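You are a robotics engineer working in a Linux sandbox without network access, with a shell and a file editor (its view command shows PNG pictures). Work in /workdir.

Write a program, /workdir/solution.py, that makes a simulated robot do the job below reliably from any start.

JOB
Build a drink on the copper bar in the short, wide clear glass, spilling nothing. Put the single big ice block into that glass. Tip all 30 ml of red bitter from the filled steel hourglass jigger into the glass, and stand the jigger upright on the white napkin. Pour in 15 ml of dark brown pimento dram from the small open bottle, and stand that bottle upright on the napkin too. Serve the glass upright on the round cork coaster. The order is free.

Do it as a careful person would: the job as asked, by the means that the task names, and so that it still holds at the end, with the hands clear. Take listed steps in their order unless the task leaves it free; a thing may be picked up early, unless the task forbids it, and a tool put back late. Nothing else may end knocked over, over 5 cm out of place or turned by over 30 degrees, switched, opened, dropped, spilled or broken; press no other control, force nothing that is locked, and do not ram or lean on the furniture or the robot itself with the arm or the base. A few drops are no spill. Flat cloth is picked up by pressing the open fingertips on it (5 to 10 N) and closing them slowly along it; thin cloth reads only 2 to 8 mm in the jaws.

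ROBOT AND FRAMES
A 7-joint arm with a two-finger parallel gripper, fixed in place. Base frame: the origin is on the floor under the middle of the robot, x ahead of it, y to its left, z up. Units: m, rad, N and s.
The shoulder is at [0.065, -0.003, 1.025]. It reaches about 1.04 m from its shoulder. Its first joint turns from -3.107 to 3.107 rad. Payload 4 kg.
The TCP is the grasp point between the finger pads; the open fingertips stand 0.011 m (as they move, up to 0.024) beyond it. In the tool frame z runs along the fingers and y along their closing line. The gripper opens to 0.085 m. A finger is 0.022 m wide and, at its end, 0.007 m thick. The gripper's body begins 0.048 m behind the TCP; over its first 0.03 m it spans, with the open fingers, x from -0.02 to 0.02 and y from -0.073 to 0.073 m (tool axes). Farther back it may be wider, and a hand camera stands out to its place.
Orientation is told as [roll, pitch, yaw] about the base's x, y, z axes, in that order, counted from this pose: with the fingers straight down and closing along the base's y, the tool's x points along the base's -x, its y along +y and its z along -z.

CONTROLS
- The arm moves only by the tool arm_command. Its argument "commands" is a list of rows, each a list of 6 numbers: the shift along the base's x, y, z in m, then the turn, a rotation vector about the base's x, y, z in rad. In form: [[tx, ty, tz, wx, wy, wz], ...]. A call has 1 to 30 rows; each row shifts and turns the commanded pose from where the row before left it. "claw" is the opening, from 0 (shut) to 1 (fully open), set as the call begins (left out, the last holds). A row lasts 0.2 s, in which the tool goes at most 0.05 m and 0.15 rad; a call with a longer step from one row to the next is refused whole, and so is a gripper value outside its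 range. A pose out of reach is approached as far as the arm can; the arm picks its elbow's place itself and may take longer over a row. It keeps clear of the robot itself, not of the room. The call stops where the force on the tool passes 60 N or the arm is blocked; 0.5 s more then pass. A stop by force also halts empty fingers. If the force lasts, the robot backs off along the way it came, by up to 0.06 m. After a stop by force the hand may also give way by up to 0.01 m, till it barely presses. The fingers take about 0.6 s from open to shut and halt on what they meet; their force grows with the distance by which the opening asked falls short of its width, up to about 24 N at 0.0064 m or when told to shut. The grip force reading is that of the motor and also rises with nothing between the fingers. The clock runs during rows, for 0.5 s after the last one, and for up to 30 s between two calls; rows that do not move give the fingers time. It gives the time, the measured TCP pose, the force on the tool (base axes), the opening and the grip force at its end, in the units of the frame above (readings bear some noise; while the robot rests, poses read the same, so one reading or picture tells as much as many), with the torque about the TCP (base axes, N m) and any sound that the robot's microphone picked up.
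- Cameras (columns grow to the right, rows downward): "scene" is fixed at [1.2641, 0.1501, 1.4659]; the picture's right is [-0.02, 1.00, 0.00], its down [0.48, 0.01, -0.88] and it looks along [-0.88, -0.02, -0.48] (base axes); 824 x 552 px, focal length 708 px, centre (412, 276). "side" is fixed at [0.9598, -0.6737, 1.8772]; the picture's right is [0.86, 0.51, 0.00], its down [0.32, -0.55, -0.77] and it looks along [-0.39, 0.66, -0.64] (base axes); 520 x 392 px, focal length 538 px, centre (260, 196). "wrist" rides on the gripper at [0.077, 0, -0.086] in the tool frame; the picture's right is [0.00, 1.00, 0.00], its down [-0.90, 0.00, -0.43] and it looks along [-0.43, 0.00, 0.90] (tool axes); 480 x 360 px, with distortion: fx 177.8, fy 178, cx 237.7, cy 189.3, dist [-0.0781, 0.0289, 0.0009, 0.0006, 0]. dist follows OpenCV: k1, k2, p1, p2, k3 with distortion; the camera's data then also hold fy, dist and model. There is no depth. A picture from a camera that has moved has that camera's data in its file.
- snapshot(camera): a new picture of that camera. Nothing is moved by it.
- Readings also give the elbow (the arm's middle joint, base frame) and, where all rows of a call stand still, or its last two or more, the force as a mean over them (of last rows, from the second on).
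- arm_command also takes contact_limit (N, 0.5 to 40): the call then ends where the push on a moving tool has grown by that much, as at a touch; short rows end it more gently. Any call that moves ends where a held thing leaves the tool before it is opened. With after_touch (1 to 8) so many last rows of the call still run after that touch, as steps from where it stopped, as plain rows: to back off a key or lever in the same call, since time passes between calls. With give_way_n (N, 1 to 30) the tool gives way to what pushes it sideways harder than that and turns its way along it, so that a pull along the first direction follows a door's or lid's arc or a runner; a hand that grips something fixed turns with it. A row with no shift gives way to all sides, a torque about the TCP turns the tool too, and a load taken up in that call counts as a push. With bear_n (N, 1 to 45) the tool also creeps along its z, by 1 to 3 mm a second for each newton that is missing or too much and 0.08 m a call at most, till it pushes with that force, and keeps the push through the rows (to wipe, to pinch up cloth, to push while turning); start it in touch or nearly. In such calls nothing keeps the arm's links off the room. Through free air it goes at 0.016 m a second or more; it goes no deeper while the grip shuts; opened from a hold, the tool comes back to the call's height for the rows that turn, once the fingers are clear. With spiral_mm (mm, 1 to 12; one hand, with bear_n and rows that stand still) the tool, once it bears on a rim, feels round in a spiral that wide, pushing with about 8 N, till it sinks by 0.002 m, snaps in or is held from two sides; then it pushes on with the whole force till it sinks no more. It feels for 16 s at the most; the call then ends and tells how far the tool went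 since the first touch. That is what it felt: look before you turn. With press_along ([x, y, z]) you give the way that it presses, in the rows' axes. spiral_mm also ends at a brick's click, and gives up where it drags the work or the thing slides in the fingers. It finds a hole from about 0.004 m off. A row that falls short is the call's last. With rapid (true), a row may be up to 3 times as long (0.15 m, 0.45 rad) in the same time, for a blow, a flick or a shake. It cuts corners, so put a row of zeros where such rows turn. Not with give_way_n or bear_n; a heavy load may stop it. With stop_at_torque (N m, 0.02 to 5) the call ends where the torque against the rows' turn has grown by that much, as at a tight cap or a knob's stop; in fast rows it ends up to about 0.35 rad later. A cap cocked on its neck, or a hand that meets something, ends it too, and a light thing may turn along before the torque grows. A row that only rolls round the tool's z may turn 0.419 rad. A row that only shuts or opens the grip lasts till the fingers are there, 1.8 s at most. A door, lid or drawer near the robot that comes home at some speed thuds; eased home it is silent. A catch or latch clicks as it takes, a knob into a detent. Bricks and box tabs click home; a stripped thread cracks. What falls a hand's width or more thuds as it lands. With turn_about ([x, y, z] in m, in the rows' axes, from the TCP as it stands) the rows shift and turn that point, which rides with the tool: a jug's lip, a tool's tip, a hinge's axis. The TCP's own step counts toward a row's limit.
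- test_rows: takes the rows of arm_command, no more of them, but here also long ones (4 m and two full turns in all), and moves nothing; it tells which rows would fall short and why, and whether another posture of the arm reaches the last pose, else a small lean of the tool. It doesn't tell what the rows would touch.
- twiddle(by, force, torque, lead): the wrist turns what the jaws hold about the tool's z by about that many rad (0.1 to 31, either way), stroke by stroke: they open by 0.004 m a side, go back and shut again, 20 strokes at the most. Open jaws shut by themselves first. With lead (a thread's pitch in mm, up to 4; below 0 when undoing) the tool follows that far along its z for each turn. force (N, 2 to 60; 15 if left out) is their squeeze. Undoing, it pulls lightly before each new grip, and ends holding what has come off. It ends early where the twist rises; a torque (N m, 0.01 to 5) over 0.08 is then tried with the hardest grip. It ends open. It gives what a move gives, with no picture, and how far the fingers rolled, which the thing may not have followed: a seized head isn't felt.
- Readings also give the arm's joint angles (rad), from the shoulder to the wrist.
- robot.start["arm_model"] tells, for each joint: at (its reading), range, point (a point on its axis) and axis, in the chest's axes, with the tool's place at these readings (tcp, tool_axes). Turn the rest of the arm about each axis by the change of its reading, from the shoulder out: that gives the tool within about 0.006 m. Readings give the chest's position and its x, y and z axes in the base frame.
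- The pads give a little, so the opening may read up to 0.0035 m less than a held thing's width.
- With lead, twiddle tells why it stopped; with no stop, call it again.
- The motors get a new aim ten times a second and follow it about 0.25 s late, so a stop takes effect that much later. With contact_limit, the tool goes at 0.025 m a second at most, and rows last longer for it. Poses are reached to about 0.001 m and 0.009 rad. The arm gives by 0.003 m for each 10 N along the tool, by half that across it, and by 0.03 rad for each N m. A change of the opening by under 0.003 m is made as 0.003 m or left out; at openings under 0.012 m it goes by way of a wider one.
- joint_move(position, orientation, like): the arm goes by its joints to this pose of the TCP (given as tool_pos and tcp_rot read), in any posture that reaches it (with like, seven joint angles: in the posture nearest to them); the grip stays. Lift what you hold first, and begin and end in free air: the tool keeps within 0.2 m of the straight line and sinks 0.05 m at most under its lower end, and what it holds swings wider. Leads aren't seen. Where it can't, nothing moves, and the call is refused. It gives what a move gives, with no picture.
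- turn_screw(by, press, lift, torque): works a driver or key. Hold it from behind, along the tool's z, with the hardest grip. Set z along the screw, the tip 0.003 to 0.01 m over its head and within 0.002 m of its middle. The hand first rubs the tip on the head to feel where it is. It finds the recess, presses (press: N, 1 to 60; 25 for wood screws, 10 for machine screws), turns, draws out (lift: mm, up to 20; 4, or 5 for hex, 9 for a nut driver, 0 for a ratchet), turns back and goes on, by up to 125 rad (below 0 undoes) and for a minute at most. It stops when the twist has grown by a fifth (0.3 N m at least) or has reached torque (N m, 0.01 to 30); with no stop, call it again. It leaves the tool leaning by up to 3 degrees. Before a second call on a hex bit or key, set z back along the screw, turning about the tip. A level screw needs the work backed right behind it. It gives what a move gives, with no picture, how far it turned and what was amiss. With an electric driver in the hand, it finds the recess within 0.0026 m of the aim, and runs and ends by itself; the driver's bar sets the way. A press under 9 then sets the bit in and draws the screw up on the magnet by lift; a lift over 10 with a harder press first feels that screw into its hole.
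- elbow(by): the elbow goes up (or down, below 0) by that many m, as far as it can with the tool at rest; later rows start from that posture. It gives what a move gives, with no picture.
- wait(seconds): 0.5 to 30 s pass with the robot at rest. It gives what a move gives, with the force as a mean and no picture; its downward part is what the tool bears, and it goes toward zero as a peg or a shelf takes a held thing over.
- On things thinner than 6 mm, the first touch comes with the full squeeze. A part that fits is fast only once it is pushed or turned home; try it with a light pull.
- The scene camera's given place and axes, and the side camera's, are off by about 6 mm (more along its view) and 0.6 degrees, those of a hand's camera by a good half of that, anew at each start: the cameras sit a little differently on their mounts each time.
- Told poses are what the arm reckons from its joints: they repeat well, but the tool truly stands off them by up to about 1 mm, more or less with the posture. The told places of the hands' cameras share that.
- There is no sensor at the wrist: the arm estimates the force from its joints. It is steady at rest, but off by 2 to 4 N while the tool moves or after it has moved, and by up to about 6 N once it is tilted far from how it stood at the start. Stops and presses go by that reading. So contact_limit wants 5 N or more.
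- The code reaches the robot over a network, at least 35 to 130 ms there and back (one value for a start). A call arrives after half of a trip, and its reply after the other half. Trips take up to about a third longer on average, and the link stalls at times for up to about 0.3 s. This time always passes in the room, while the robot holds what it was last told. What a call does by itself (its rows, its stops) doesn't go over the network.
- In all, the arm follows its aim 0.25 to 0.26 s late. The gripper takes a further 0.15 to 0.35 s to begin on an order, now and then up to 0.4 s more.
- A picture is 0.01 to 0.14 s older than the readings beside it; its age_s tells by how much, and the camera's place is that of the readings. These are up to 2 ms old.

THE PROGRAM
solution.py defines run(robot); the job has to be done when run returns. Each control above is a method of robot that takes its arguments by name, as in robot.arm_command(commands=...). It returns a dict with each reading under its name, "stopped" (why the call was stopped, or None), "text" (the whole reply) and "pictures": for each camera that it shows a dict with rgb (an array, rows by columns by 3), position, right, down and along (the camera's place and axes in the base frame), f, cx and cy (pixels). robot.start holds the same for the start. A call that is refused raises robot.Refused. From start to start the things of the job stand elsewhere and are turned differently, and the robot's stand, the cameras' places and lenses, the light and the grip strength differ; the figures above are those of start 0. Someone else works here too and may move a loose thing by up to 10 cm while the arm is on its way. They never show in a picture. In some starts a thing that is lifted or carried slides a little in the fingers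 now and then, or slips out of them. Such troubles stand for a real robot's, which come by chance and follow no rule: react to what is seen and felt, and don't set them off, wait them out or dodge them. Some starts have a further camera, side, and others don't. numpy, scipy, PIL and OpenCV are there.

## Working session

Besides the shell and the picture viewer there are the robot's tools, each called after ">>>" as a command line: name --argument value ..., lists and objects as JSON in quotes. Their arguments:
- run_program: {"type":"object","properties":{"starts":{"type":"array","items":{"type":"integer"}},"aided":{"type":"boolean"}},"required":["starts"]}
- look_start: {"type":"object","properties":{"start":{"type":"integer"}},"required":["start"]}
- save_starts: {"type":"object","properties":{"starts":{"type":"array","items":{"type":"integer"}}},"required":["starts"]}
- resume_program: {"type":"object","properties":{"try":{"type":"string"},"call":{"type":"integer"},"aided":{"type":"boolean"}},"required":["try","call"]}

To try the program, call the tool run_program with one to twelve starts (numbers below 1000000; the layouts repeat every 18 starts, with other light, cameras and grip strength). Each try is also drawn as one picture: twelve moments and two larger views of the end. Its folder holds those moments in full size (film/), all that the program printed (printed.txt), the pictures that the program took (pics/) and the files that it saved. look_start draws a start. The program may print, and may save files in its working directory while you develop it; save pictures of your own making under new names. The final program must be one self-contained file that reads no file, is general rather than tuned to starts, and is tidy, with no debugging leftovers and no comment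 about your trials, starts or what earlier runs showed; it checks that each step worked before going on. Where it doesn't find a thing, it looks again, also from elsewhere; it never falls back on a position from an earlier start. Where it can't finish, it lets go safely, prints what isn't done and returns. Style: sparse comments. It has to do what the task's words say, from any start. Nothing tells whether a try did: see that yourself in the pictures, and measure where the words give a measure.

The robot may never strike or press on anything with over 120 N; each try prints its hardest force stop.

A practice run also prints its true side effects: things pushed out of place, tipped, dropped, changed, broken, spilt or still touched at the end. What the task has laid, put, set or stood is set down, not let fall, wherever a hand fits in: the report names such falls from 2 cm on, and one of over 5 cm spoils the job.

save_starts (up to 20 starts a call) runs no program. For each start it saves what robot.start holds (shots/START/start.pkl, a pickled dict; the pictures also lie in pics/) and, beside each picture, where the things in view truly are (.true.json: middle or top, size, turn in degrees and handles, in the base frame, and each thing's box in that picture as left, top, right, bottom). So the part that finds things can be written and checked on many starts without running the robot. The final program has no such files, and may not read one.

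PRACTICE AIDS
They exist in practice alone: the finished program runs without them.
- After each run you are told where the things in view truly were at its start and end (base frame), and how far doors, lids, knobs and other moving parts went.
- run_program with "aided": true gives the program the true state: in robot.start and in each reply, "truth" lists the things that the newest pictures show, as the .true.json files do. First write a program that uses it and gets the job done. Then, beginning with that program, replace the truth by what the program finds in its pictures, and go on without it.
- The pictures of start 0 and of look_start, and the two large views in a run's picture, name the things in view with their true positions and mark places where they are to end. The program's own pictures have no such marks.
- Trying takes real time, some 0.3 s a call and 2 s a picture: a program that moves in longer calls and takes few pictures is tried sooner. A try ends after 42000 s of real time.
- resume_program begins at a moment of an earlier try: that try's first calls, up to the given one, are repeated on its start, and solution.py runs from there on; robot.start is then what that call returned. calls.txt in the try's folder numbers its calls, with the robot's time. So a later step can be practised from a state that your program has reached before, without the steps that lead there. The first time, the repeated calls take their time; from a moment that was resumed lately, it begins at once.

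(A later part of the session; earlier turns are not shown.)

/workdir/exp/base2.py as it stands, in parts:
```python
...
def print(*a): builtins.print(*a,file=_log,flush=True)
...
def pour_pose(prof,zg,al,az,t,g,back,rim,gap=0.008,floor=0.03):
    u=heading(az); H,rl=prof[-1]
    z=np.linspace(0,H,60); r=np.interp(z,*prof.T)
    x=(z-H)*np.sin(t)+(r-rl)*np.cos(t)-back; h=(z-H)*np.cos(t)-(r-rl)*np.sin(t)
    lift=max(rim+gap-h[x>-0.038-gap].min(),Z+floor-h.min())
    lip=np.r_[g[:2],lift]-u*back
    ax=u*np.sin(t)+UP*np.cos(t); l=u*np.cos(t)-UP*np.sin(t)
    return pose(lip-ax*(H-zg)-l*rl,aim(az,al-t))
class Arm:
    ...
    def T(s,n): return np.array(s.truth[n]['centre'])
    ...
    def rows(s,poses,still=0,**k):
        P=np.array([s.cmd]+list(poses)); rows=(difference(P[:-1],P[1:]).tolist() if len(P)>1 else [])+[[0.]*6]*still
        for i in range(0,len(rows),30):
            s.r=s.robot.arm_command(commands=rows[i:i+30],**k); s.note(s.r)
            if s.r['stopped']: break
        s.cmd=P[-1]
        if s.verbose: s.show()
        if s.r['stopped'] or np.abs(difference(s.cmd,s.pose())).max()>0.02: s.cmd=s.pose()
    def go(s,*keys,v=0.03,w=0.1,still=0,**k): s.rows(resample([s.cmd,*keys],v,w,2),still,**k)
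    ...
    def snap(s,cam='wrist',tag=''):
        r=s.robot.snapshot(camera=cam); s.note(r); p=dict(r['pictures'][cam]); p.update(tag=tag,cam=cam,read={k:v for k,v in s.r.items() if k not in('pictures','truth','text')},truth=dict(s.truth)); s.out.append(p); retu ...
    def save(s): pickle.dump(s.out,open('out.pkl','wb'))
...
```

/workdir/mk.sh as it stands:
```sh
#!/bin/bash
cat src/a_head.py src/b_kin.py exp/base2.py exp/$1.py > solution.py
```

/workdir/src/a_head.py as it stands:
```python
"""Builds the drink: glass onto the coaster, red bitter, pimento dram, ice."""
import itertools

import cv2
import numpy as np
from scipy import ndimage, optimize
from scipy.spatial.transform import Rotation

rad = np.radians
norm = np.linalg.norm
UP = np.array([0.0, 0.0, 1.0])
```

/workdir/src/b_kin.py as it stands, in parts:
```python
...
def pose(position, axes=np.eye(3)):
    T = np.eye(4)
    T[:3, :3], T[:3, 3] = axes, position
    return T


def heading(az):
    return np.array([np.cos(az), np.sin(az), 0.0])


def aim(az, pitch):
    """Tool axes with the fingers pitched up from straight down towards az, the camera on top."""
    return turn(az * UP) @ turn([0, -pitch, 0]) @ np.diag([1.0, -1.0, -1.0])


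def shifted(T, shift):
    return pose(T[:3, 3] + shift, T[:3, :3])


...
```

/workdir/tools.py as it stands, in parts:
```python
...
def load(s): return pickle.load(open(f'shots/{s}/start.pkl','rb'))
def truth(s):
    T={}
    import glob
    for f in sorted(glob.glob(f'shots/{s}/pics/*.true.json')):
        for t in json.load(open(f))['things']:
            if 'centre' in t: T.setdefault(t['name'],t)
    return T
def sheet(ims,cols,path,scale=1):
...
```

```bash
cd /workdir; tail -1 runs/010_start0/calls.txt; cat > exp/e7.py <<'E'
def run(robot):
    a=Arm(robot); a.snap('scene'); a.verbose=False
    g=a.T('rocks glass'); al=rad(70); zg=0.082; az=rad(-75)
    def rep(tag):
        t=a.truth['pimento dram bottle']; T=a.pose(); print(tag,a.r['t'],np.round(T[:3,:3].T@(a.T('pimento dram bottle')-T[:3,3])*1e3,1),t['tilt'],np.round(np.degrees(al-np.arctan2(T[:3,2]@heading(az),-T[2,2])),2),a.r['width'],a.r.get('mean force',a.r['force']),a.r['stopped'])
        if a.r['stopped']: a.save(); raise SystemExit
    P=lambda t:pour_pose(BOT,zg,al,az,rad(t),g,0.0,Z+0.089,floor=0.02)
    over=pose(np.r_[P(20)[:2,3],Z+zg+0.12],aim(az,al))
    a.go(over,P(20),v=0.02,w=0.06); rep(20)
    a.go(*[P(t) for t in np.arange(22,61,2)],w=0.04); a.snap('scene',60);a.snap('wrist',60); rep(60)
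    a.go(*[P(t) for t in np.arange(61,73,1)],w=0.02); a.snap('scene',72);a.snap('wrist',72); rep(72)
    for t in np.arange(73,83,1):
        a.rows([P(t-0.5),P(t)],2); a.snap('scene',t);a.snap('wrist',t); rep(t)
    a.save()
E
./mk.sh e7
```

```text
76 147.9 s arm_command
```

>>> resume_program --try "runs/010_start0" --call 69 --aided true

```text
start 0: the program ran to its end; ended at 154 s after 38 calls; force stops 0; side effects: pimento tipped; pimento is still touched; picture: runs/011_start0/film.png
truly, at the start (base frame, m): ice block middle [0.704, 0.167, 0.976], turned -93.0 degrees; rocks glass top [0.421, 0.162, 0.957], turned 90.0 degrees; jigger middle [0.375, 0.298, 1.006], turned 153.0 degrees; rocks glass middle [0.421, 0.162, 0.986], turned 90.0 degrees; folded napkin middle [0.627, 0.427, 0.948], turned -83.0 degrees; pimento dram bottle middle [0.489, -0.184, 1.04], turned 33.0 degrees; coaster middle [0.52, 0.02, 0.948], turned 166.0 degrees; medium shaker tin middle [0.325, 0.457, 1.03], turned 90.0 degrees; shaker lid middle [0.434, 0.478, 1.082], turned 90.0 degrees; cobbler shaker middle [0.435, 0.478, 0.998], turned 90.0 degrees; cut mixing glass middle [0.325, 0.554, 1.013], turned 90.0 degrees; large shaker tin middle [0.404, 0.58, 1.034], turned 90.0 degrees; salt tube cap middle [0.365, 0.646, 1.026], turned 90.0 degrees; dropper cap middle [0.415, 0.641, 1.005], turned 90.0 degrees; salt tube middle [0.365, 0.646, 0.989], turned 90.0 degrees; dropper cap middle [0.455, 0.644, 1.005], turned 110.0 degrees
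truly, at the end (base frame, m): ice block middle [0.704, 0.167, 0.976], turned -93.0 degrees; rocks glass top [0.526, 0.033, 0.963], turned 90.0 degrees; jigger middle [0.643, 0.378, 1.013], turned -158.0 degrees; rocks glass middle [0.526, 0.033, 0.993], turned 90.0 degrees; folded napkin middle [0.627, 0.427, 0.948], turned -83.0 degrees; pimento dram bottle middle [0.5, 0.126, 1.052], turned 26.0 degrees; coaster middle [0.524, 0.029, 0.948], turned 166.0 degrees; mixing tin middle [0.378, 0.046, 1.009], turned 90.0 degrees; cocktail strainer middle [0.68, 0.029, 0.952], turned 102.0 degrees; shaker lid middle [0.434, 0.478, 1.082], turned 90.0 degrees; ice cube middle [0.65, -0.163, 0.962], turned 87.0 degrees; cobbler shaker middle [0.435, 0.478, 0.998], turned 90.0 degrees; ice cube middle [0.609, -0.186, 0.962], turned 158.0 degrees; medium shaker tin middle [0.325, 0.457, 1.03], turned 90.0 degrees; ice tongs middle [0.84, 0.246, 0.957], turned 90.0 degrees; ice cube middle [0.691, -0.186, 0.962], turned 28.0 degrees
```

```bash
cd /workdir; R=$(ls -d runs/* | tail -1); echo $R; cut -c1-200 $R/log.txt; python3 -c "
from tools import *
o=pickle.load(open('$R/out.pkl','rb'))
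sc=[p for p in o if p['cam']=='scene']; wr=[p for p in o if p['cam']=='wrist']
sheet([cv2.resize(p['rgb'][190:390,270:470],None,fx=1.3,fy=1.3,interpolation=cv2.INTER_CUBIC) for p in sc[1:]],6,'v/a.png')
sheet([p['rgb'] for p in wr[1::2]],3,'v/b.png',1.1)
"
```

```text
runs/011_start0
20 129.1 [12.3 -0.4 -2. ] 19 19.81 0.0796 [1.1, 2.5, -5.4] None
60 133.7 [11.  -0.5 -3.7] 54 60.03 0.0796 [-1.1, 0.6, -3.0] None
72 137.1 [10.4 -0.3 -3.8] 65 71.89 0.0796 [1.1, -0.4, -6.1] None
73 138.7 [10.9 -0.5 -3.6] 66 72.81 0.0796 [0.97, 0.43, -7.8] None
74 140.3 [11.  -0.  -3.6] 68 74.01 0.0796 [1.35, 1.29, -7.39] None
75 141.9 [11.1  0.3 -3.1] 68 74.87 0.0796 [1.05, 1.28, -5.62] None
76 143.7 [11.3 -0.1 -3.4] 69 75.73 0.0796 [-0.07, 1.44, -6.55] None
77 145.3 [10.6  0.1 -3.7] 71 76.99 0.0796 [0.58, 1.55, -5.08] None
78 146.9 [10.3  0.5 -2.9] 71 77.68 0.0796 [-0.23, 1.9, -6.88] None
79 148.5 [10.8 -0.3 -3.8] 72 78.71 0.0796 [-0.84, 1.01, -7.22] None
80 150.1 [10.5 -0.3 -4. ] 73 79.68 0.0796 [-1.2, 0.07, -7.74] None
81 151.7 [11.1 -0.1 -3. ] 74 80.6 0.0796 [-1.25, 0.8, -7.52] None
82 153.3 [11.3  0.6 -4.1] 75 81.8 0.0796 [0.43, 1.75, -7.05] None
```

View /workdir/v/a.png

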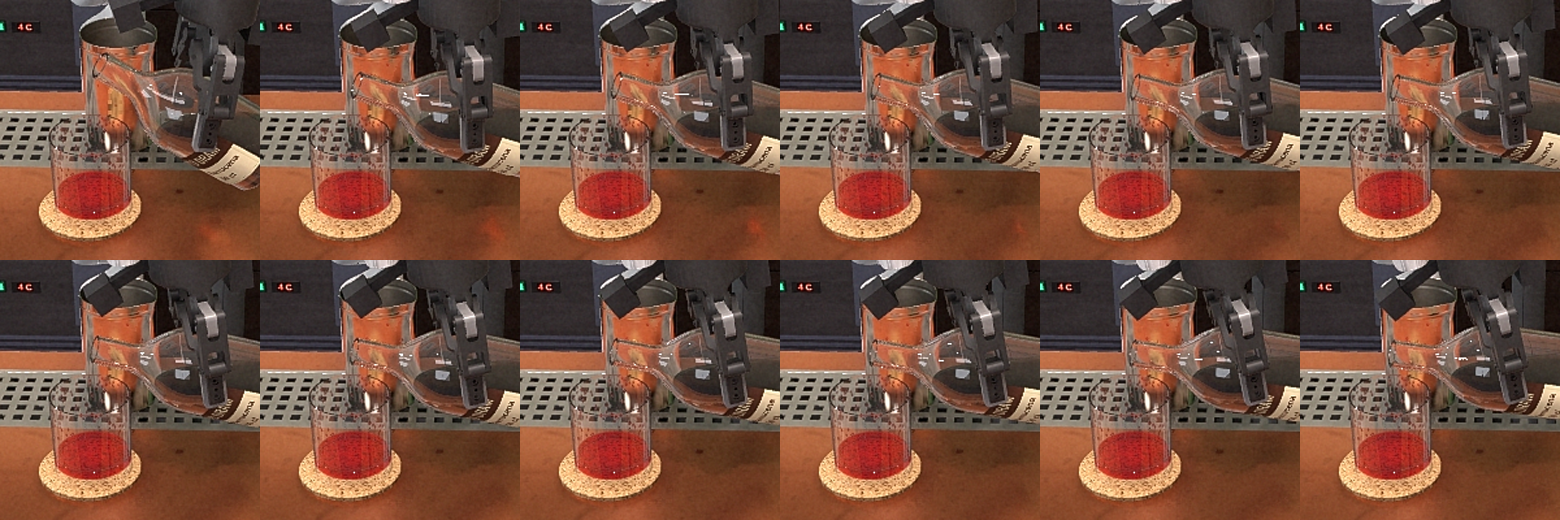

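View /workdir/v/b.png

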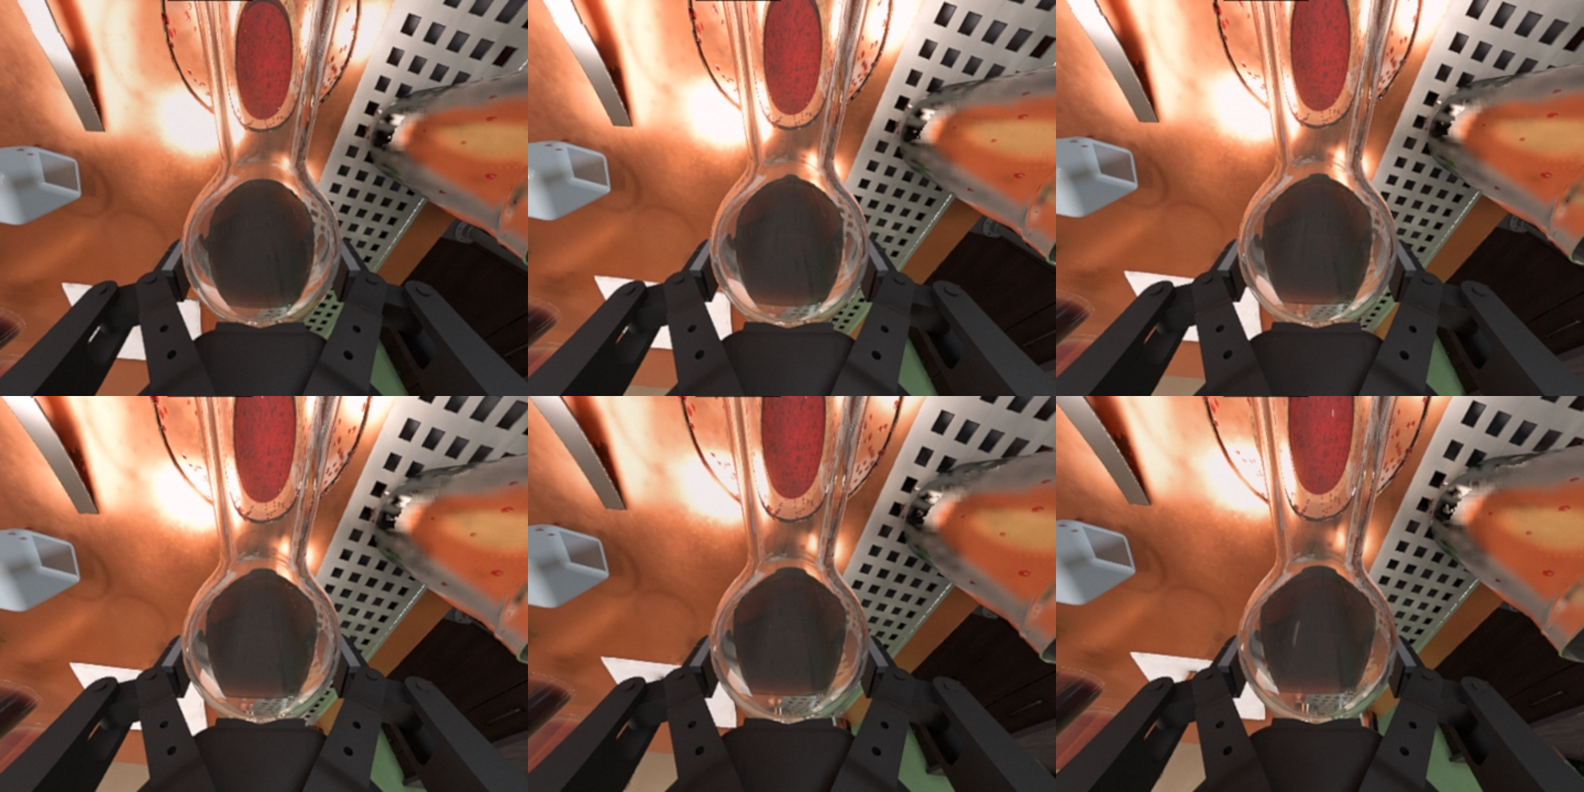

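```bash
cd /workdir; tail -1 runs/011_start0/calls.txt; cat > exp/e8.py <<'E'
import time
def run(robot):
    a=Arm(robot); a.verbose=False; t0=time.time()
    a.snap('wrist',82)
    g=np.array([0.526,0.033,0.993]); al=rad(70); zg=0.082; az=rad(-75)
    def rep(tag):
        t=a.truth['pimento dram bottle']; T=a.pose(); print(tag,a.r['t'],round(time.time()-t0,1),t['tilt'],np.round(np.degrees(al-np.arctan2(T[:3,2]@heading(az),-T[2,2])),2),a.r['width'],a.r['stopped'])
    P=lambda t:shifted(pour_pose(BOT,zg,al,az,rad(t),g,0.0,Z+0.089,floor=0.02),[0,0,0])
    a.cmd=P(82)
    for t in np.arange(83,91,1):
        a.rows([P(t-0.5),P(t)],1); rep(t); a.snap('scene',t);a.snap('wrist',t); rep(t)
    a.rows([P(88),P(84),P(80)],5); a.snap('scene',80);a.snap('wrist',80); rep(80)
    a.save()
E
./mk.sh e8
```

```text
107 153.5 s snapshot
```

>>> resume_program --try "runs/011_start0" --call 107 --aided true

```text
start 0: the program ran to its end; ended at 167 s after 28 calls; force stops 0; side effects: pimento tipped; pimento is still touched; picture: runs/012_start0/film.png
truly, at the start (base frame, m): ice block middle [0.704, 0.167, 0.976], turned -93.0 degrees; rocks glass top [0.421, 0.162, 0.957], turned 90.0 degrees; jigger middle [0.375, 0.298, 1.006], turned 153.0 degrees; rocks glass middle [0.421, 0.162, 0.986], turned 90.0 degrees; folded napkin middle [0.627, 0.427, 0.948], turned -83.0 degrees; pimento dram bottle middle [0.489, -0.184, 1.04], turned 33.0 degrees; coaster middle [0.52, 0.02, 0.948], turned 166.0 degrees; medium shaker tin middle [0.325, 0.457, 1.03], turned 90.0 degrees; shaker lid middle [0.434, 0.478, 1.082], turned 90.0 degrees; cobbler shaker middle [0.435, 0.478, 0.998], turned 90.0 degrees; cut mixing glass middle [0.325, 0.554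, 1.013], turned 90.0 degrees; large shaker tin middle [0.404, 0.58, 1.034], turned 90.0 degrees; salt tube cap middle [0.365, 0.646, 1.026], turned 90.0 degrees; dropper cap middle [0.415, 0.641, 1.005], turned 90.0 degrees; salt tube middle [0.365, 0.646, 0.989], turned 90.0 degrees; dropper cap middle [0.455, 0.644, 1.005], turned 110.0 degrees
truly, at the end (base frame, m): ice block middle [0.704, 0.167, 0.976], turned -93.0 degrees; rocks glass top [0.526, 0.033, 0.963], turned 90.0 degrees; jigger middle [0.643, 0.378, 1.013], turned -158.0 degrees; rocks glass middle [0.526, 0.033, 0.993], turned 90.0 degrees; folded napkin middle [0.627, 0.427, 0.948], turned -83.0 degrees; pimento dram bottle middle [0.5, 0.129, 1.052], turned 47.0 degrees; coaster middle [0.524, 0.029, 0.948], turned 166.0 degrees; mixing tin middle [0.378, 0.046, 1.009], turned 90.0 degrees; cocktail strainer middle [0.68, 0.029, 0.952], turned 102.0 degrees; shaker lid middle [0.434, 0.478, 1.082], turned 90.0 degrees; ice cube middle [0.65, -0.163, 0.962], turned 87.0 degrees; cobbler shaker middle [0.435, 0.478, 0.998], turned 90.0 degrees; ice cube middle [0.609, -0.186, 0.962], turned 158.0 degrees; medium shaker tin middle [0.325, 0.457, 1.03], turned 90.0 degrees; ice tongs middle [0.84, 0.246, 0.957], turned 90.0 degrees; ice cube middle [0.691, -0.186, 0.962], turned 28.0 degrees
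```

```bash
cd /workdir; R=$(ls -d runs/* | tail -1); echo $R; cut -c1-200 $R/log.txt; python3 -c "
from tools import *
o=pickle.load(open('$R/out.pkl','rb'))
sc=[p for p in o if p['cam']=='scene']; wr=[p for p in o if p['cam']=='wrist']
sheet([cv2.resize(p['rgb'][220:380,290:410],None,fx=2,fy=2,interpolation=cv2.INTER_CUBIC) for p in sc[3:]],6,'v/a.png')
sheet([p['rgb'][:300,140:340] for p in wr[3:]],7,'v/b.png',1.1)
"
```

```text
runs/012_start0
83 154.8 2.7 54 82.72 0.078 None
83 154.8 5.2 54 82.72 0.078 None
84 156.2 6.9 55 83.69 0.078 None
84 156.2 9.5 55 83.69 0.078 None
85 157.6 11.1 56 84.67 0.078 None
85 157.6 13.6 56 84.67 0.078 None
86 159.0 15.5 57 85.7 0.078 None
86 159.0 17.8 57 85.7 0.078 None
87 160.4 19.7 58 86.67 0.078 None
87 160.4 22.9 58 86.67 0.078 None
88 161.8 25.0 59 87.7 0.078 None
88 161.8 27.8 59 87.7 0.078 None
89 163.2 30.0 60 88.68 0.078 None
89 163.2 32.8 60 88.68 0.078 None
90 164.6 34.6 61 89.6 0.078 None
90 164.6 37.3 61 89.6 0.078 None
80 167.0 43.0 51 79.91 0.078 None
```

View /workdir/v/a.png

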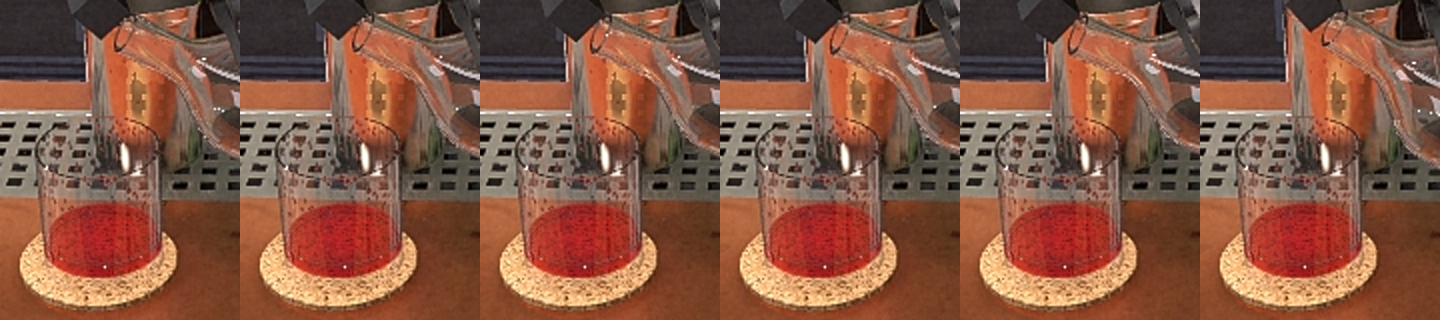

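View /workdir/v/b.png

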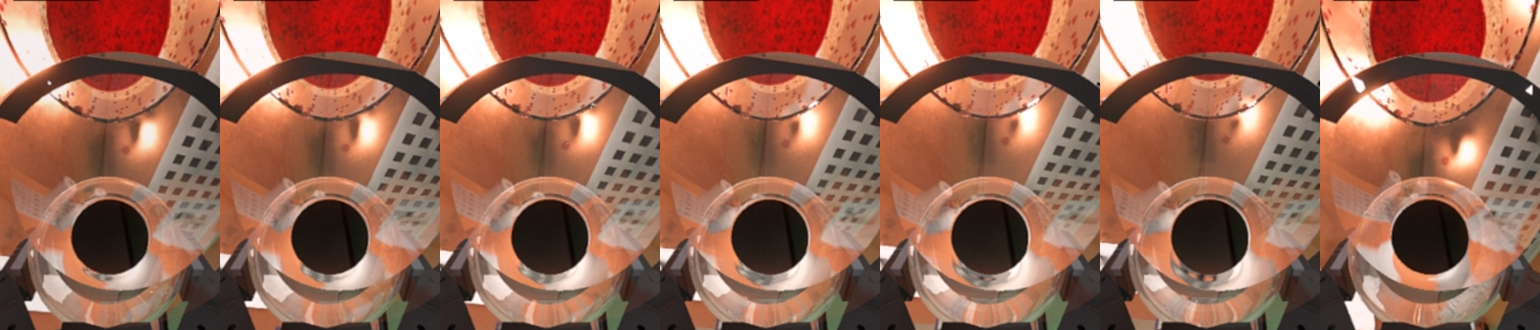

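```bash
cd /workdir; ls; ls exp src runs v | head -150; cat mk.sh; cat src/a_head.py src/b_kin.py
```

```text
exp
k1.py
k2.py
mk.sh
pics
runs
shots
solution.py
src
start0
tools.py
v
exp:
base.py
base2.py
e1.py
e2.py
e3.py
e4.py
e5.py
e6.py
e7.py
e8.py

runs:
002_start0
003_start0
004_start0
005_start0
005_start18
005_start7
006_start0
007_start0
008_start0
009_start0
010_start0
011_start0
012_start0

src:
a_head.py
b_kin.py

v:
a.png
b.png
s0.png
s1.png
s2.png
#!/bin/bash
cat src/a_head.py src/b_kin.py exp/base2.py exp/$1.py > solution.py
"""Builds the drink: glass onto the coaster, red bitter, pimento dram, ice."""
import itertools

import cv2
import numpy as np
from scipy import ndimage, optimize
from scipy.spatial.transform import Rotation

rad = np.radians
norm = np.linalg.norm
UP = np.array([0.0, 0.0, 1.0])


# ---------------------------------------------------------------- poses and kinematics

def turn(vector):
    return Rotation.from_rotvec(vector).as_matrix()


def pose(position, axes=np.eye(3)):
    T = np.eye(4)
    T[:3, :3], T[:3, 3] = axes, position
    return T


def heading(az):
    return np.array([np.cos(az), np.sin(az), 0.0])


def aim(az, pitch):
    """Tool axes with the fingers pitched up from straight down towards az, the camera on top."""
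    return turn(az * UP) @ turn([0, -pitch, 0]) @ np.diag([1.0, -1.0, -1.0])


def shifted(T, shift):
    return pose(T[:3, 3] + shift, T[:3, :3])


def place(T, points):
    return points @ np.swapaxes(T[..., :3, :3], -1, -2) + T[..., None, :3, 3]


def difference(A, B):
    """Shift and rotation vector that lead from poses A to poses B."""
    R = B[..., :3, :3] @ np.swapaxes(A[..., :3, :3], -1, -2)
    spin = Rotation.from_matrix(R.reshape(-1, 3, 3)).as_rotvec().reshape(R.shape[:-1])
    return np.concatenate([B[..., :3, 3] - A[..., :3, 3], spin], -1)


def resample(keys, step, swing, ease=0):
    """Poses along the polyline of key poses, at most step and swing apart, eased in and out."""
    keys = np.asarray(keys)
    d = difference(keys[:-1], keys[1:])
    cost = np.maximum(np.maximum(norm(d[:, :3], axis=1) / step, norm(d[:, 3:], axis=1) / swing), 1e-6)
    marks = np.r_[0, np.cumsum(cost)]
    n = int(marks[-1] + ease) + 1
    k = np.arange(n) + 0.5
    speed = np.minimum(1, np.minimum(k, n - k) / max(ease, 1e-6))
    at = np.cumsum(speed) / speed.sum() * marks[-1]
    i = np.clip(np.searchsorted(marks, at) - 1, 0, len(d) - 1)
    part = d[i] * ((at - marks[i]) / cost[i])[:, None]
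    out = keys[i].copy()
    out[:, :3, 3] += part[:, :3]
    out[:, :3, :3] = turn(part[:, 3:]) @ out[:, :3, :3]
    return out


class Chain:
    """The arm's kinematics, for many postures at once."""

    def __init__(self, start):
        model, chest = start["arm_model"], np.array(start["chest position"])
        self.zero, self.limits = np.array(model["at"]), np.array(model["range"])
        self.points = np.array(model["point"]) + chest
        self.axes = np.array(model["axis"]) / norm(model["axis"], axis=1)[:, None]
        self.tool = pose(model["tcp"] + chest, Rotation.from_matrix(np.array(model["tool_axes"]).T).as_matrix())
        self.skew = np.cross(np.eye(3), self.axes[:, None, :])

    def forward(self, q):
        """Tool poses, and a point and the axis of each joint."""
        n = len(q)
        R, t = np.broadcast_to(np.eye(3), (n, 3, 3)), np.zeros((n, 3))
        points, axes = np.empty((n, 7, 3)), np.empty((n, 7, 3))
        for i, K in enumerate(self.skew):
            points[:, i], axes[:, i] = R @ self.points[i] + t, R @ self.axes[i]
            a = (q[:, i] - self.zero[i])[:, None, None]
            R = R @ (np.eye(3) + np.sin(a) * K + (1 - np.cos(a)) * (K @ K))
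            t = points[:, i] - R @ self.points[i]
        T = np.zeros((n, 4, 4))
        T[:, :3, :3], T[:, :3, 3], T[:, 3, 3] = R, t, 1
        return T @ self.tool, points, axes

    def approach(self, q, goals, steps):
        """Least joint motion towards the goals, as the arm itself chooses it; also what is left over."""
        for _ in range(steps):
            T, points, axes = self.forward(q)
            miss = difference(T, goals)
            J = np.concatenate([np.cross(axes, T[:, None, :3, 3] - points), axes], -1)
            dq = (J @ np.linalg.solve(np.swapaxes(J, 1, 2) @ J + 1e-5 * np.eye(6), miss[..., None]))[..., 0]
            q = q + dq / np.maximum(1, np.abs(dq).max(1, keepdims=True) / 0.5)
        return q, np.abs(miss).max(1)

    def slack(self, q):
        return np.minimum(q - self.limits[:, 0], self.limits[:, 1] - q).min(-1)

    def follow(self, q, paths):
        """Joint paths along tool paths, and how well each keeps off limits and singularities (rad)."""
        n = max(len(p) for p in paths)
        goals = np.array([np.concatenate([p, np.repeat(p[-1:], n - len(p), 0)]) for p in paths])
        Q, good = [], np.full(len(q), np.inf)
        for k in range(n):
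            new, miss = self.approach(q, goals[:, k], 3)
            jump = np.abs(new - q).max(1)
            good = np.minimum(good, np.where(miss < 2e-3, np.minimum(self.slack(new), 0.55 - jump), -1))
            q = new
            Q.append(q)
        return np.stack(Q, 1), good

    def postures(self, goals):
        """Elbow-up postures for each goal pose, as (index of the goal, joint angles)."""
        seeds = np.array([[j1, 0.3, j3, 1.6, 0, j6, 0] for j6 in (1.0, -1.0)
                          for j1, j3 in ((0, 0), (0.5, 0.6), (-0.5, -0.6), (0.8, 0), (-0.8, 0))])
        index = np.repeat(np.arange(len(goals)), len(seeds))
        goals = np.asarray(goals)[index]
        q = np.tile(seeds, (len(index) // len(seeds), 1))
        wrist = goals[:, :3, 3] - 0.3 * goals[:, :3, 2]
        q[:, 0] += np.arctan2(wrist[:, 1], np.maximum(wrist[:, 0] - self.points[0, 0], 0.1))
        q, miss = self.approach(q, goals, 25)
        q = (q + np.pi) % (2 * np.pi) - np.pi
        ok = (miss < 1e-3) & (self.slack(q) > 0.04) & (self.forward(q)[1][:, 3, 2] > self.points[1, 2] + 0.2)
        return index[ok], q[ok]
```

```bash
cd /workdir; cat exp/base2.py; cat exp/e4.py; cat tools.py
```

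```text
import pickle, builtins
np.set_printoptions(precision=4,suppress=True,linewidth=200)
_log=open('log.txt','w')
def print(*a): builtins.print(*a,file=_log,flush=True)
Z=0.945
JIG=np.array([[0,.019],[.048,.0105],[.123,.0205]]); BOT=np.array([[0,.041],[.097,.041],[.11,.038],[.12,.033],[.13,.026],[.14,.019],[.15,.014],[.156,.013],[.19,.013]])
def pour_pose(prof,zg,al,az,t,g,back,rim,gap=0.008,floor=0.03):
    u=heading(az); H,rl=prof[-1]
    z=np.linspace(0,H,60); r=np.interp(z,*prof.T)
    x=(z-H)*np.sin(t)+(r-rl)*np.cos(t)-back; h=(z-H)*np.cos(t)-(r-rl)*np.sin(t)
    lift=max(rim+gap-h[x>-0.038-gap].min(),Z+floor-h.min())
    lip=np.r_[g[:2],lift]-u*back
    ax=u*np.sin(t)+UP*np.cos(t); l=u*np.cos(t)-UP*np.sin(t)
    return pose(lip-ax*(H-zg)-l*rl,aim(az,al-t))
class Arm:
    def __init__(s,robot):
        s.robot=robot; s.r=robot.start; s.out=[]; s.truth={}
        s.kin=Chain(s.r if 'arm_model' in s.r else START)
        s.note(s.r); s.cmd=s.pose(); s.verbose=True
    def note(s,r):
        for t in r.get('truth') or []:
            if 'centre' in t: s.truth[t['name']]=t
    def T(s,n): return np.array(s.truth[n]['centre'])
    def pose(s): return pose(s.r['tool_pos'],Rotation.from_euler('xyz',s.r['tcp_rot']).as_matrix()@np.diag([-1.,1,-1]))
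    def q(s): return np.array(s.r['joint angles'])
    def show(s,tag=''):
        r=s.r
        print(tag,'t',r['t'],np.round(s.pose()[:3,3],3),'err',np.round(difference(s.cmd,s.pose())*1e3,1),'F',r.get('mean force',r['force']),'w',r['width'],r['gripper_force'],'q',np.round(r['joint angles'],2),[l for l in r['text'].split('\n') if not l.startswith(('t:','tool_pos','tcp_rot','force','mean force','wrist_t','width','gripper_f','joint','elbow','chest'))])
    def rows(s,poses,still=0,**k):
        P=np.array([s.cmd]+list(poses)); rows=(difference(P[:-1],P[1:]).tolist() if len(P)>1 else [])+[[0.]*6]*still
        for i in range(0,len(rows),30):
            s.r=s.robot.arm_command(commands=rows[i:i+30],**k); s.note(s.r)
            if s.r['stopped']: break
        s.cmd=P[-1]
        if s.verbose: s.show()
        if s.r['stopped'] or np.abs(difference(s.cmd,s.pose())).max()>0.02: s.cmd=s.pose()
    def go(s,*keys,v=0.03,w=0.1,still=0,**k): s.rows(resample([s.cmd,*keys],v,w,2),still,**k)
    def by(s,d,**k): s.go(shifted(s.cmd,np.array(d)),**k)
    def jm(s,T,like=None):
        if like is None:
            i,q=s.kin.postures([T]); like=q[np.argmin(np.abs(q-s.q()).max(1)-np.minimum(s.kin.slack(q),0.3)*3)]
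        print('like',np.round(like,2))
        s.r=s.robot.joint_move(position=T[:3,3].tolist(),orientation=Rotation.from_matrix(T[:3,:3]@np.diag([-1.,1,-1])).as_euler('xyz').tolist(),like=like.tolist()); s.note(s.r); s.cmd=T; s.show('jm')
    def plan(s,keys):
        i,q=s.kin.postures([keys[0]]); p=resample(keys,0.03,0.12); Q,good=s.kin.follow(q,[p]*len(q)); print('good',np.round(good,2)); return q[np.argmax(np.minimum(good,0.2)-0.02*np.abs(q-s.q()).max(1))]
    def grip(s,c,n=5): s.rows([],n,claw=c)
    def snap(s,cam='wrist',tag=''):
        r=s.robot.snapshot(camera=cam); s.note(r); p=dict(r['pictures'][cam]); p.update(tag=tag,cam=cam,read={k:v for k,v in s.r.items() if k not in('pictures','truth','text')},truth=dict(s.truth)); s.out.append(p); return p
    def save(s): pickle.dump(s.out,open('out.pkl','wb'))
START= {'arm_model': {'at': [1.00636, 0.32952, -0.00087, 0.83444, -0.00122, 1.97711, 2.1314], 'range': [[-3.05433, 3.05433], [-2.19911, 2.19911], [-3.05433, 3.05433], [0.03491, 2.53073], [-3.05433, 3.05433], [-2.04204, 2.04204], [-3.05433, 3.05433]], 'point': [[0.06, 0.0, -0.1284], [0.0645, -0.0029, 0.0], [0.1063, 0.0512, 0.1991], [0.1374, 0.1121, 0.3981], [0.2343, 0.2773, 0.4806], [0.2861, 0.3597, 0.5225], [0.2858, 0.3599, 0.3551]], 'axis': [[0.0, 0.0, 1.0], [-0.8449, 0.535, 0.0], [-0.1731, -0.2733, -0.9462], [-0.8453, 0.5343, 0.0003], [-0.4908, -0.7763, -0.3957], [-0.8456, 0.5338, 0.0015], [0.001, -0.0012, 1.0]], 'slides': [False, False, False, False, False, False, False], 'tcp': [0.2856, 0.3601, 0.213], 'tool_axes': [[-1.0, 0.0026, 0.001], [0.0026, 1.0, 0.0012], [-0.001, 0.0012, -1.0]]}, 'chest position': [-0.0001, 0.0001, 1.0249]}
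def run(robot):
    a=Arm(robot)
    g=a.T('rocks glass'); c=a.T('coaster'); j=a.T('jigger'); n=a.T('folded napkin'); b=a.T('pimento dram bottle')
    R=aim(rad(135),0)
    a.jm(pose([g[0],g[1],1.16],R)); a.go(pose([g[0],g[1],1.005],R),still=2); a.grip(0)
    a.by([0,0,0.025]); a.go(pose([c[0],c[1]+0.05,1.03],R),pose([c[0],c[1],1.03],R),v=0.015)
    a.by([0,0,-0.03],v=0.004,contact_limit=6); a.grip(1); a.by([0,0,0.18]); a.snap('scene','empty')
    g=a.T('rocks glass'); print(a.truth['rocks glass'])
    R=aim(rad(-15),rad(55)); zg=0.05; G=pose(np.r_[j[:2],Z+zg],R); pre=shifted(G,-R[:,2]*0.05+[0,0,0.04]); top=shifted(G,[0,0,0.17])
    az=rad(-60)
    P=lambda t:pour_pose(JIG,zg,rad(55),az,rad(t),g,0.012,Z+0.089)
    over=pose(np.r_[P(20)[:2,3],Z+0.2],aim(az,rad(55)))
    N=pose(np.r_[n[:2]+[0.02,-0.05],Z+0.006+zg],aim(rad(30),rad(55)))
    q=a.plan([top,pre,G,top,over]+[P(t) for t in (20,40,60,80,98,80,60,40,20)]+[over,shifted(N,[0,0,.12]),N])
    a.jm(top,q); a.go(pre); a.go(G,v=0.015,still=2); a.grip(0); a.snap()
    a.go(top,over,P(20),v=0.02,w=0.06)
    a.rows([P(t) for t in np.arange(22,41,2)]); a.snap('scene');a.snap()
    for t0 in (40,50,60,70,80,88):
        a.go(*[P(t) for t in np.arange(t0+1,t0+11,1)],w=0.0175); a.snap('scene',t0+10);a.snap('wrist',t0+10)
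    a.rows([],10); a.snap('scene');a.snap()
    a.go(*[P(t) for t in np.arange(96,19,-4)],over,shifted(N,[0,0,.12]),shifted(N,[0,0,.012]))
    a.by([0,0,-0.02],v=0.004,contact_limit=5); a.grip(1)
    a.by(-a.cmd[:3,2]*0.06+[0,0,0.03]); a.by([0,0,0.12]); a.snap('scene'); print(a.truth['jigger'])
    a.jm(pose(np.r_[g[:2],Z]+[0,0.08,0.2],aim(rad(-90),rad(65))))
    a.by([0,0,-0.14],still=2); a.snap('wrist','level'); a.by([0,0,0.14])
    a.save()
import json,pickle,numpy as np,cv2
KEY=['ice block','rocks glass','jigger','folded napkin','pimento dram bottle','coaster']
def load(s): return pickle.load(open(f'shots/{s}/start.pkl','rb'))
def truth(s):
    T={}
    import glob
    for f in sorted(glob.glob(f'shots/{s}/pics/*.true.json')):
        for t in json.load(open(f))['things']:
            if 'centre' in t: T.setdefault(t['name'],t)
    return T
def sheet(ims,cols,path,scale=1):
    h=max(i.shape[0] for i in ims); w=max(i.shape[1] for i in ims)
    rows=(len(ims)+cols-1)//cols
    S=np.zeros((rows*h,cols*w,3),np.uint8)
    for k,i in enumerate(ims):
        if i.ndim==2: i=np.dstack([i]*3)
        S[k//cols*h:k//cols*h+i.shape[0],k%cols*w:k%cols*w+i.shape[1]]=i
    if scale!=1: S=cv2.resize(S,None,fx=scale,fy=scale,interpolation=cv2.INTER_AREA if scale<1 else cv2.INTER_CUBIC)
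    cv2.imwrite(path,S[:,:,::-1])
def proj(c,P):
    P=np.asarray(P,float)-c['position']; z=P@c['along']; x=P@c['right']/z; y=P@c['down']/z
    if 'dist' in c:
        k1,k2,p1,p2,k3=c['dist']; r=x*x+y*y; g=1+r*(k1+r*(k2+r*k3))
        x,y=x*g+2*p1*x*y+p2*(r+2*x*x),y*g+p1*(r+2*y*y)+2*p2*x*y
    return np.stack([c['cx']+c['f']*x,c['cy']+c.get('fy',c['f'])*y],-1)
def billboard(c,xy,z0,z1,hw,res=0.00033,grid=True,gam=0.7):
    d=np.r_[xy,0]-c['position']; d[2]=0; d/=np.linalg.norm(d); r=np.array([d[1],-d[0],0])
    u=np.arange(-hw,hw,res); z=np.arange(z1,z0,-res)
    P=np.r_[xy,0.945]+u[None,:,None]*r+z[:,None,None]*np.array([0,0,1.])
    uv=proj(c,P).astype(np.float32)
    im=cv2.remap(c['rgb'],uv[...,0],uv[...,1],cv2.INTER_CUBIC)
    im=(255*(im/255.)**gam).astype(np.uint8)
    if grid:
        for k in np.arange(np.ceil(z0*100),z1*100):
            y=int((z1-k/100)/res); cv2.line(im,(0,y),(12,y),(0,255,0),1); cv2.putText(im,str(int(k*10)),(14,y+4),0,0.35,(0,255,0))
            for j in np.arange(np.ceil(-hw*100),hw*100): im[min(y,len(im)-1),min(int((j/100+hw)/res),im.shape[1]-1)]=(0,255,0) if j else (255,255,0)
    return im
```

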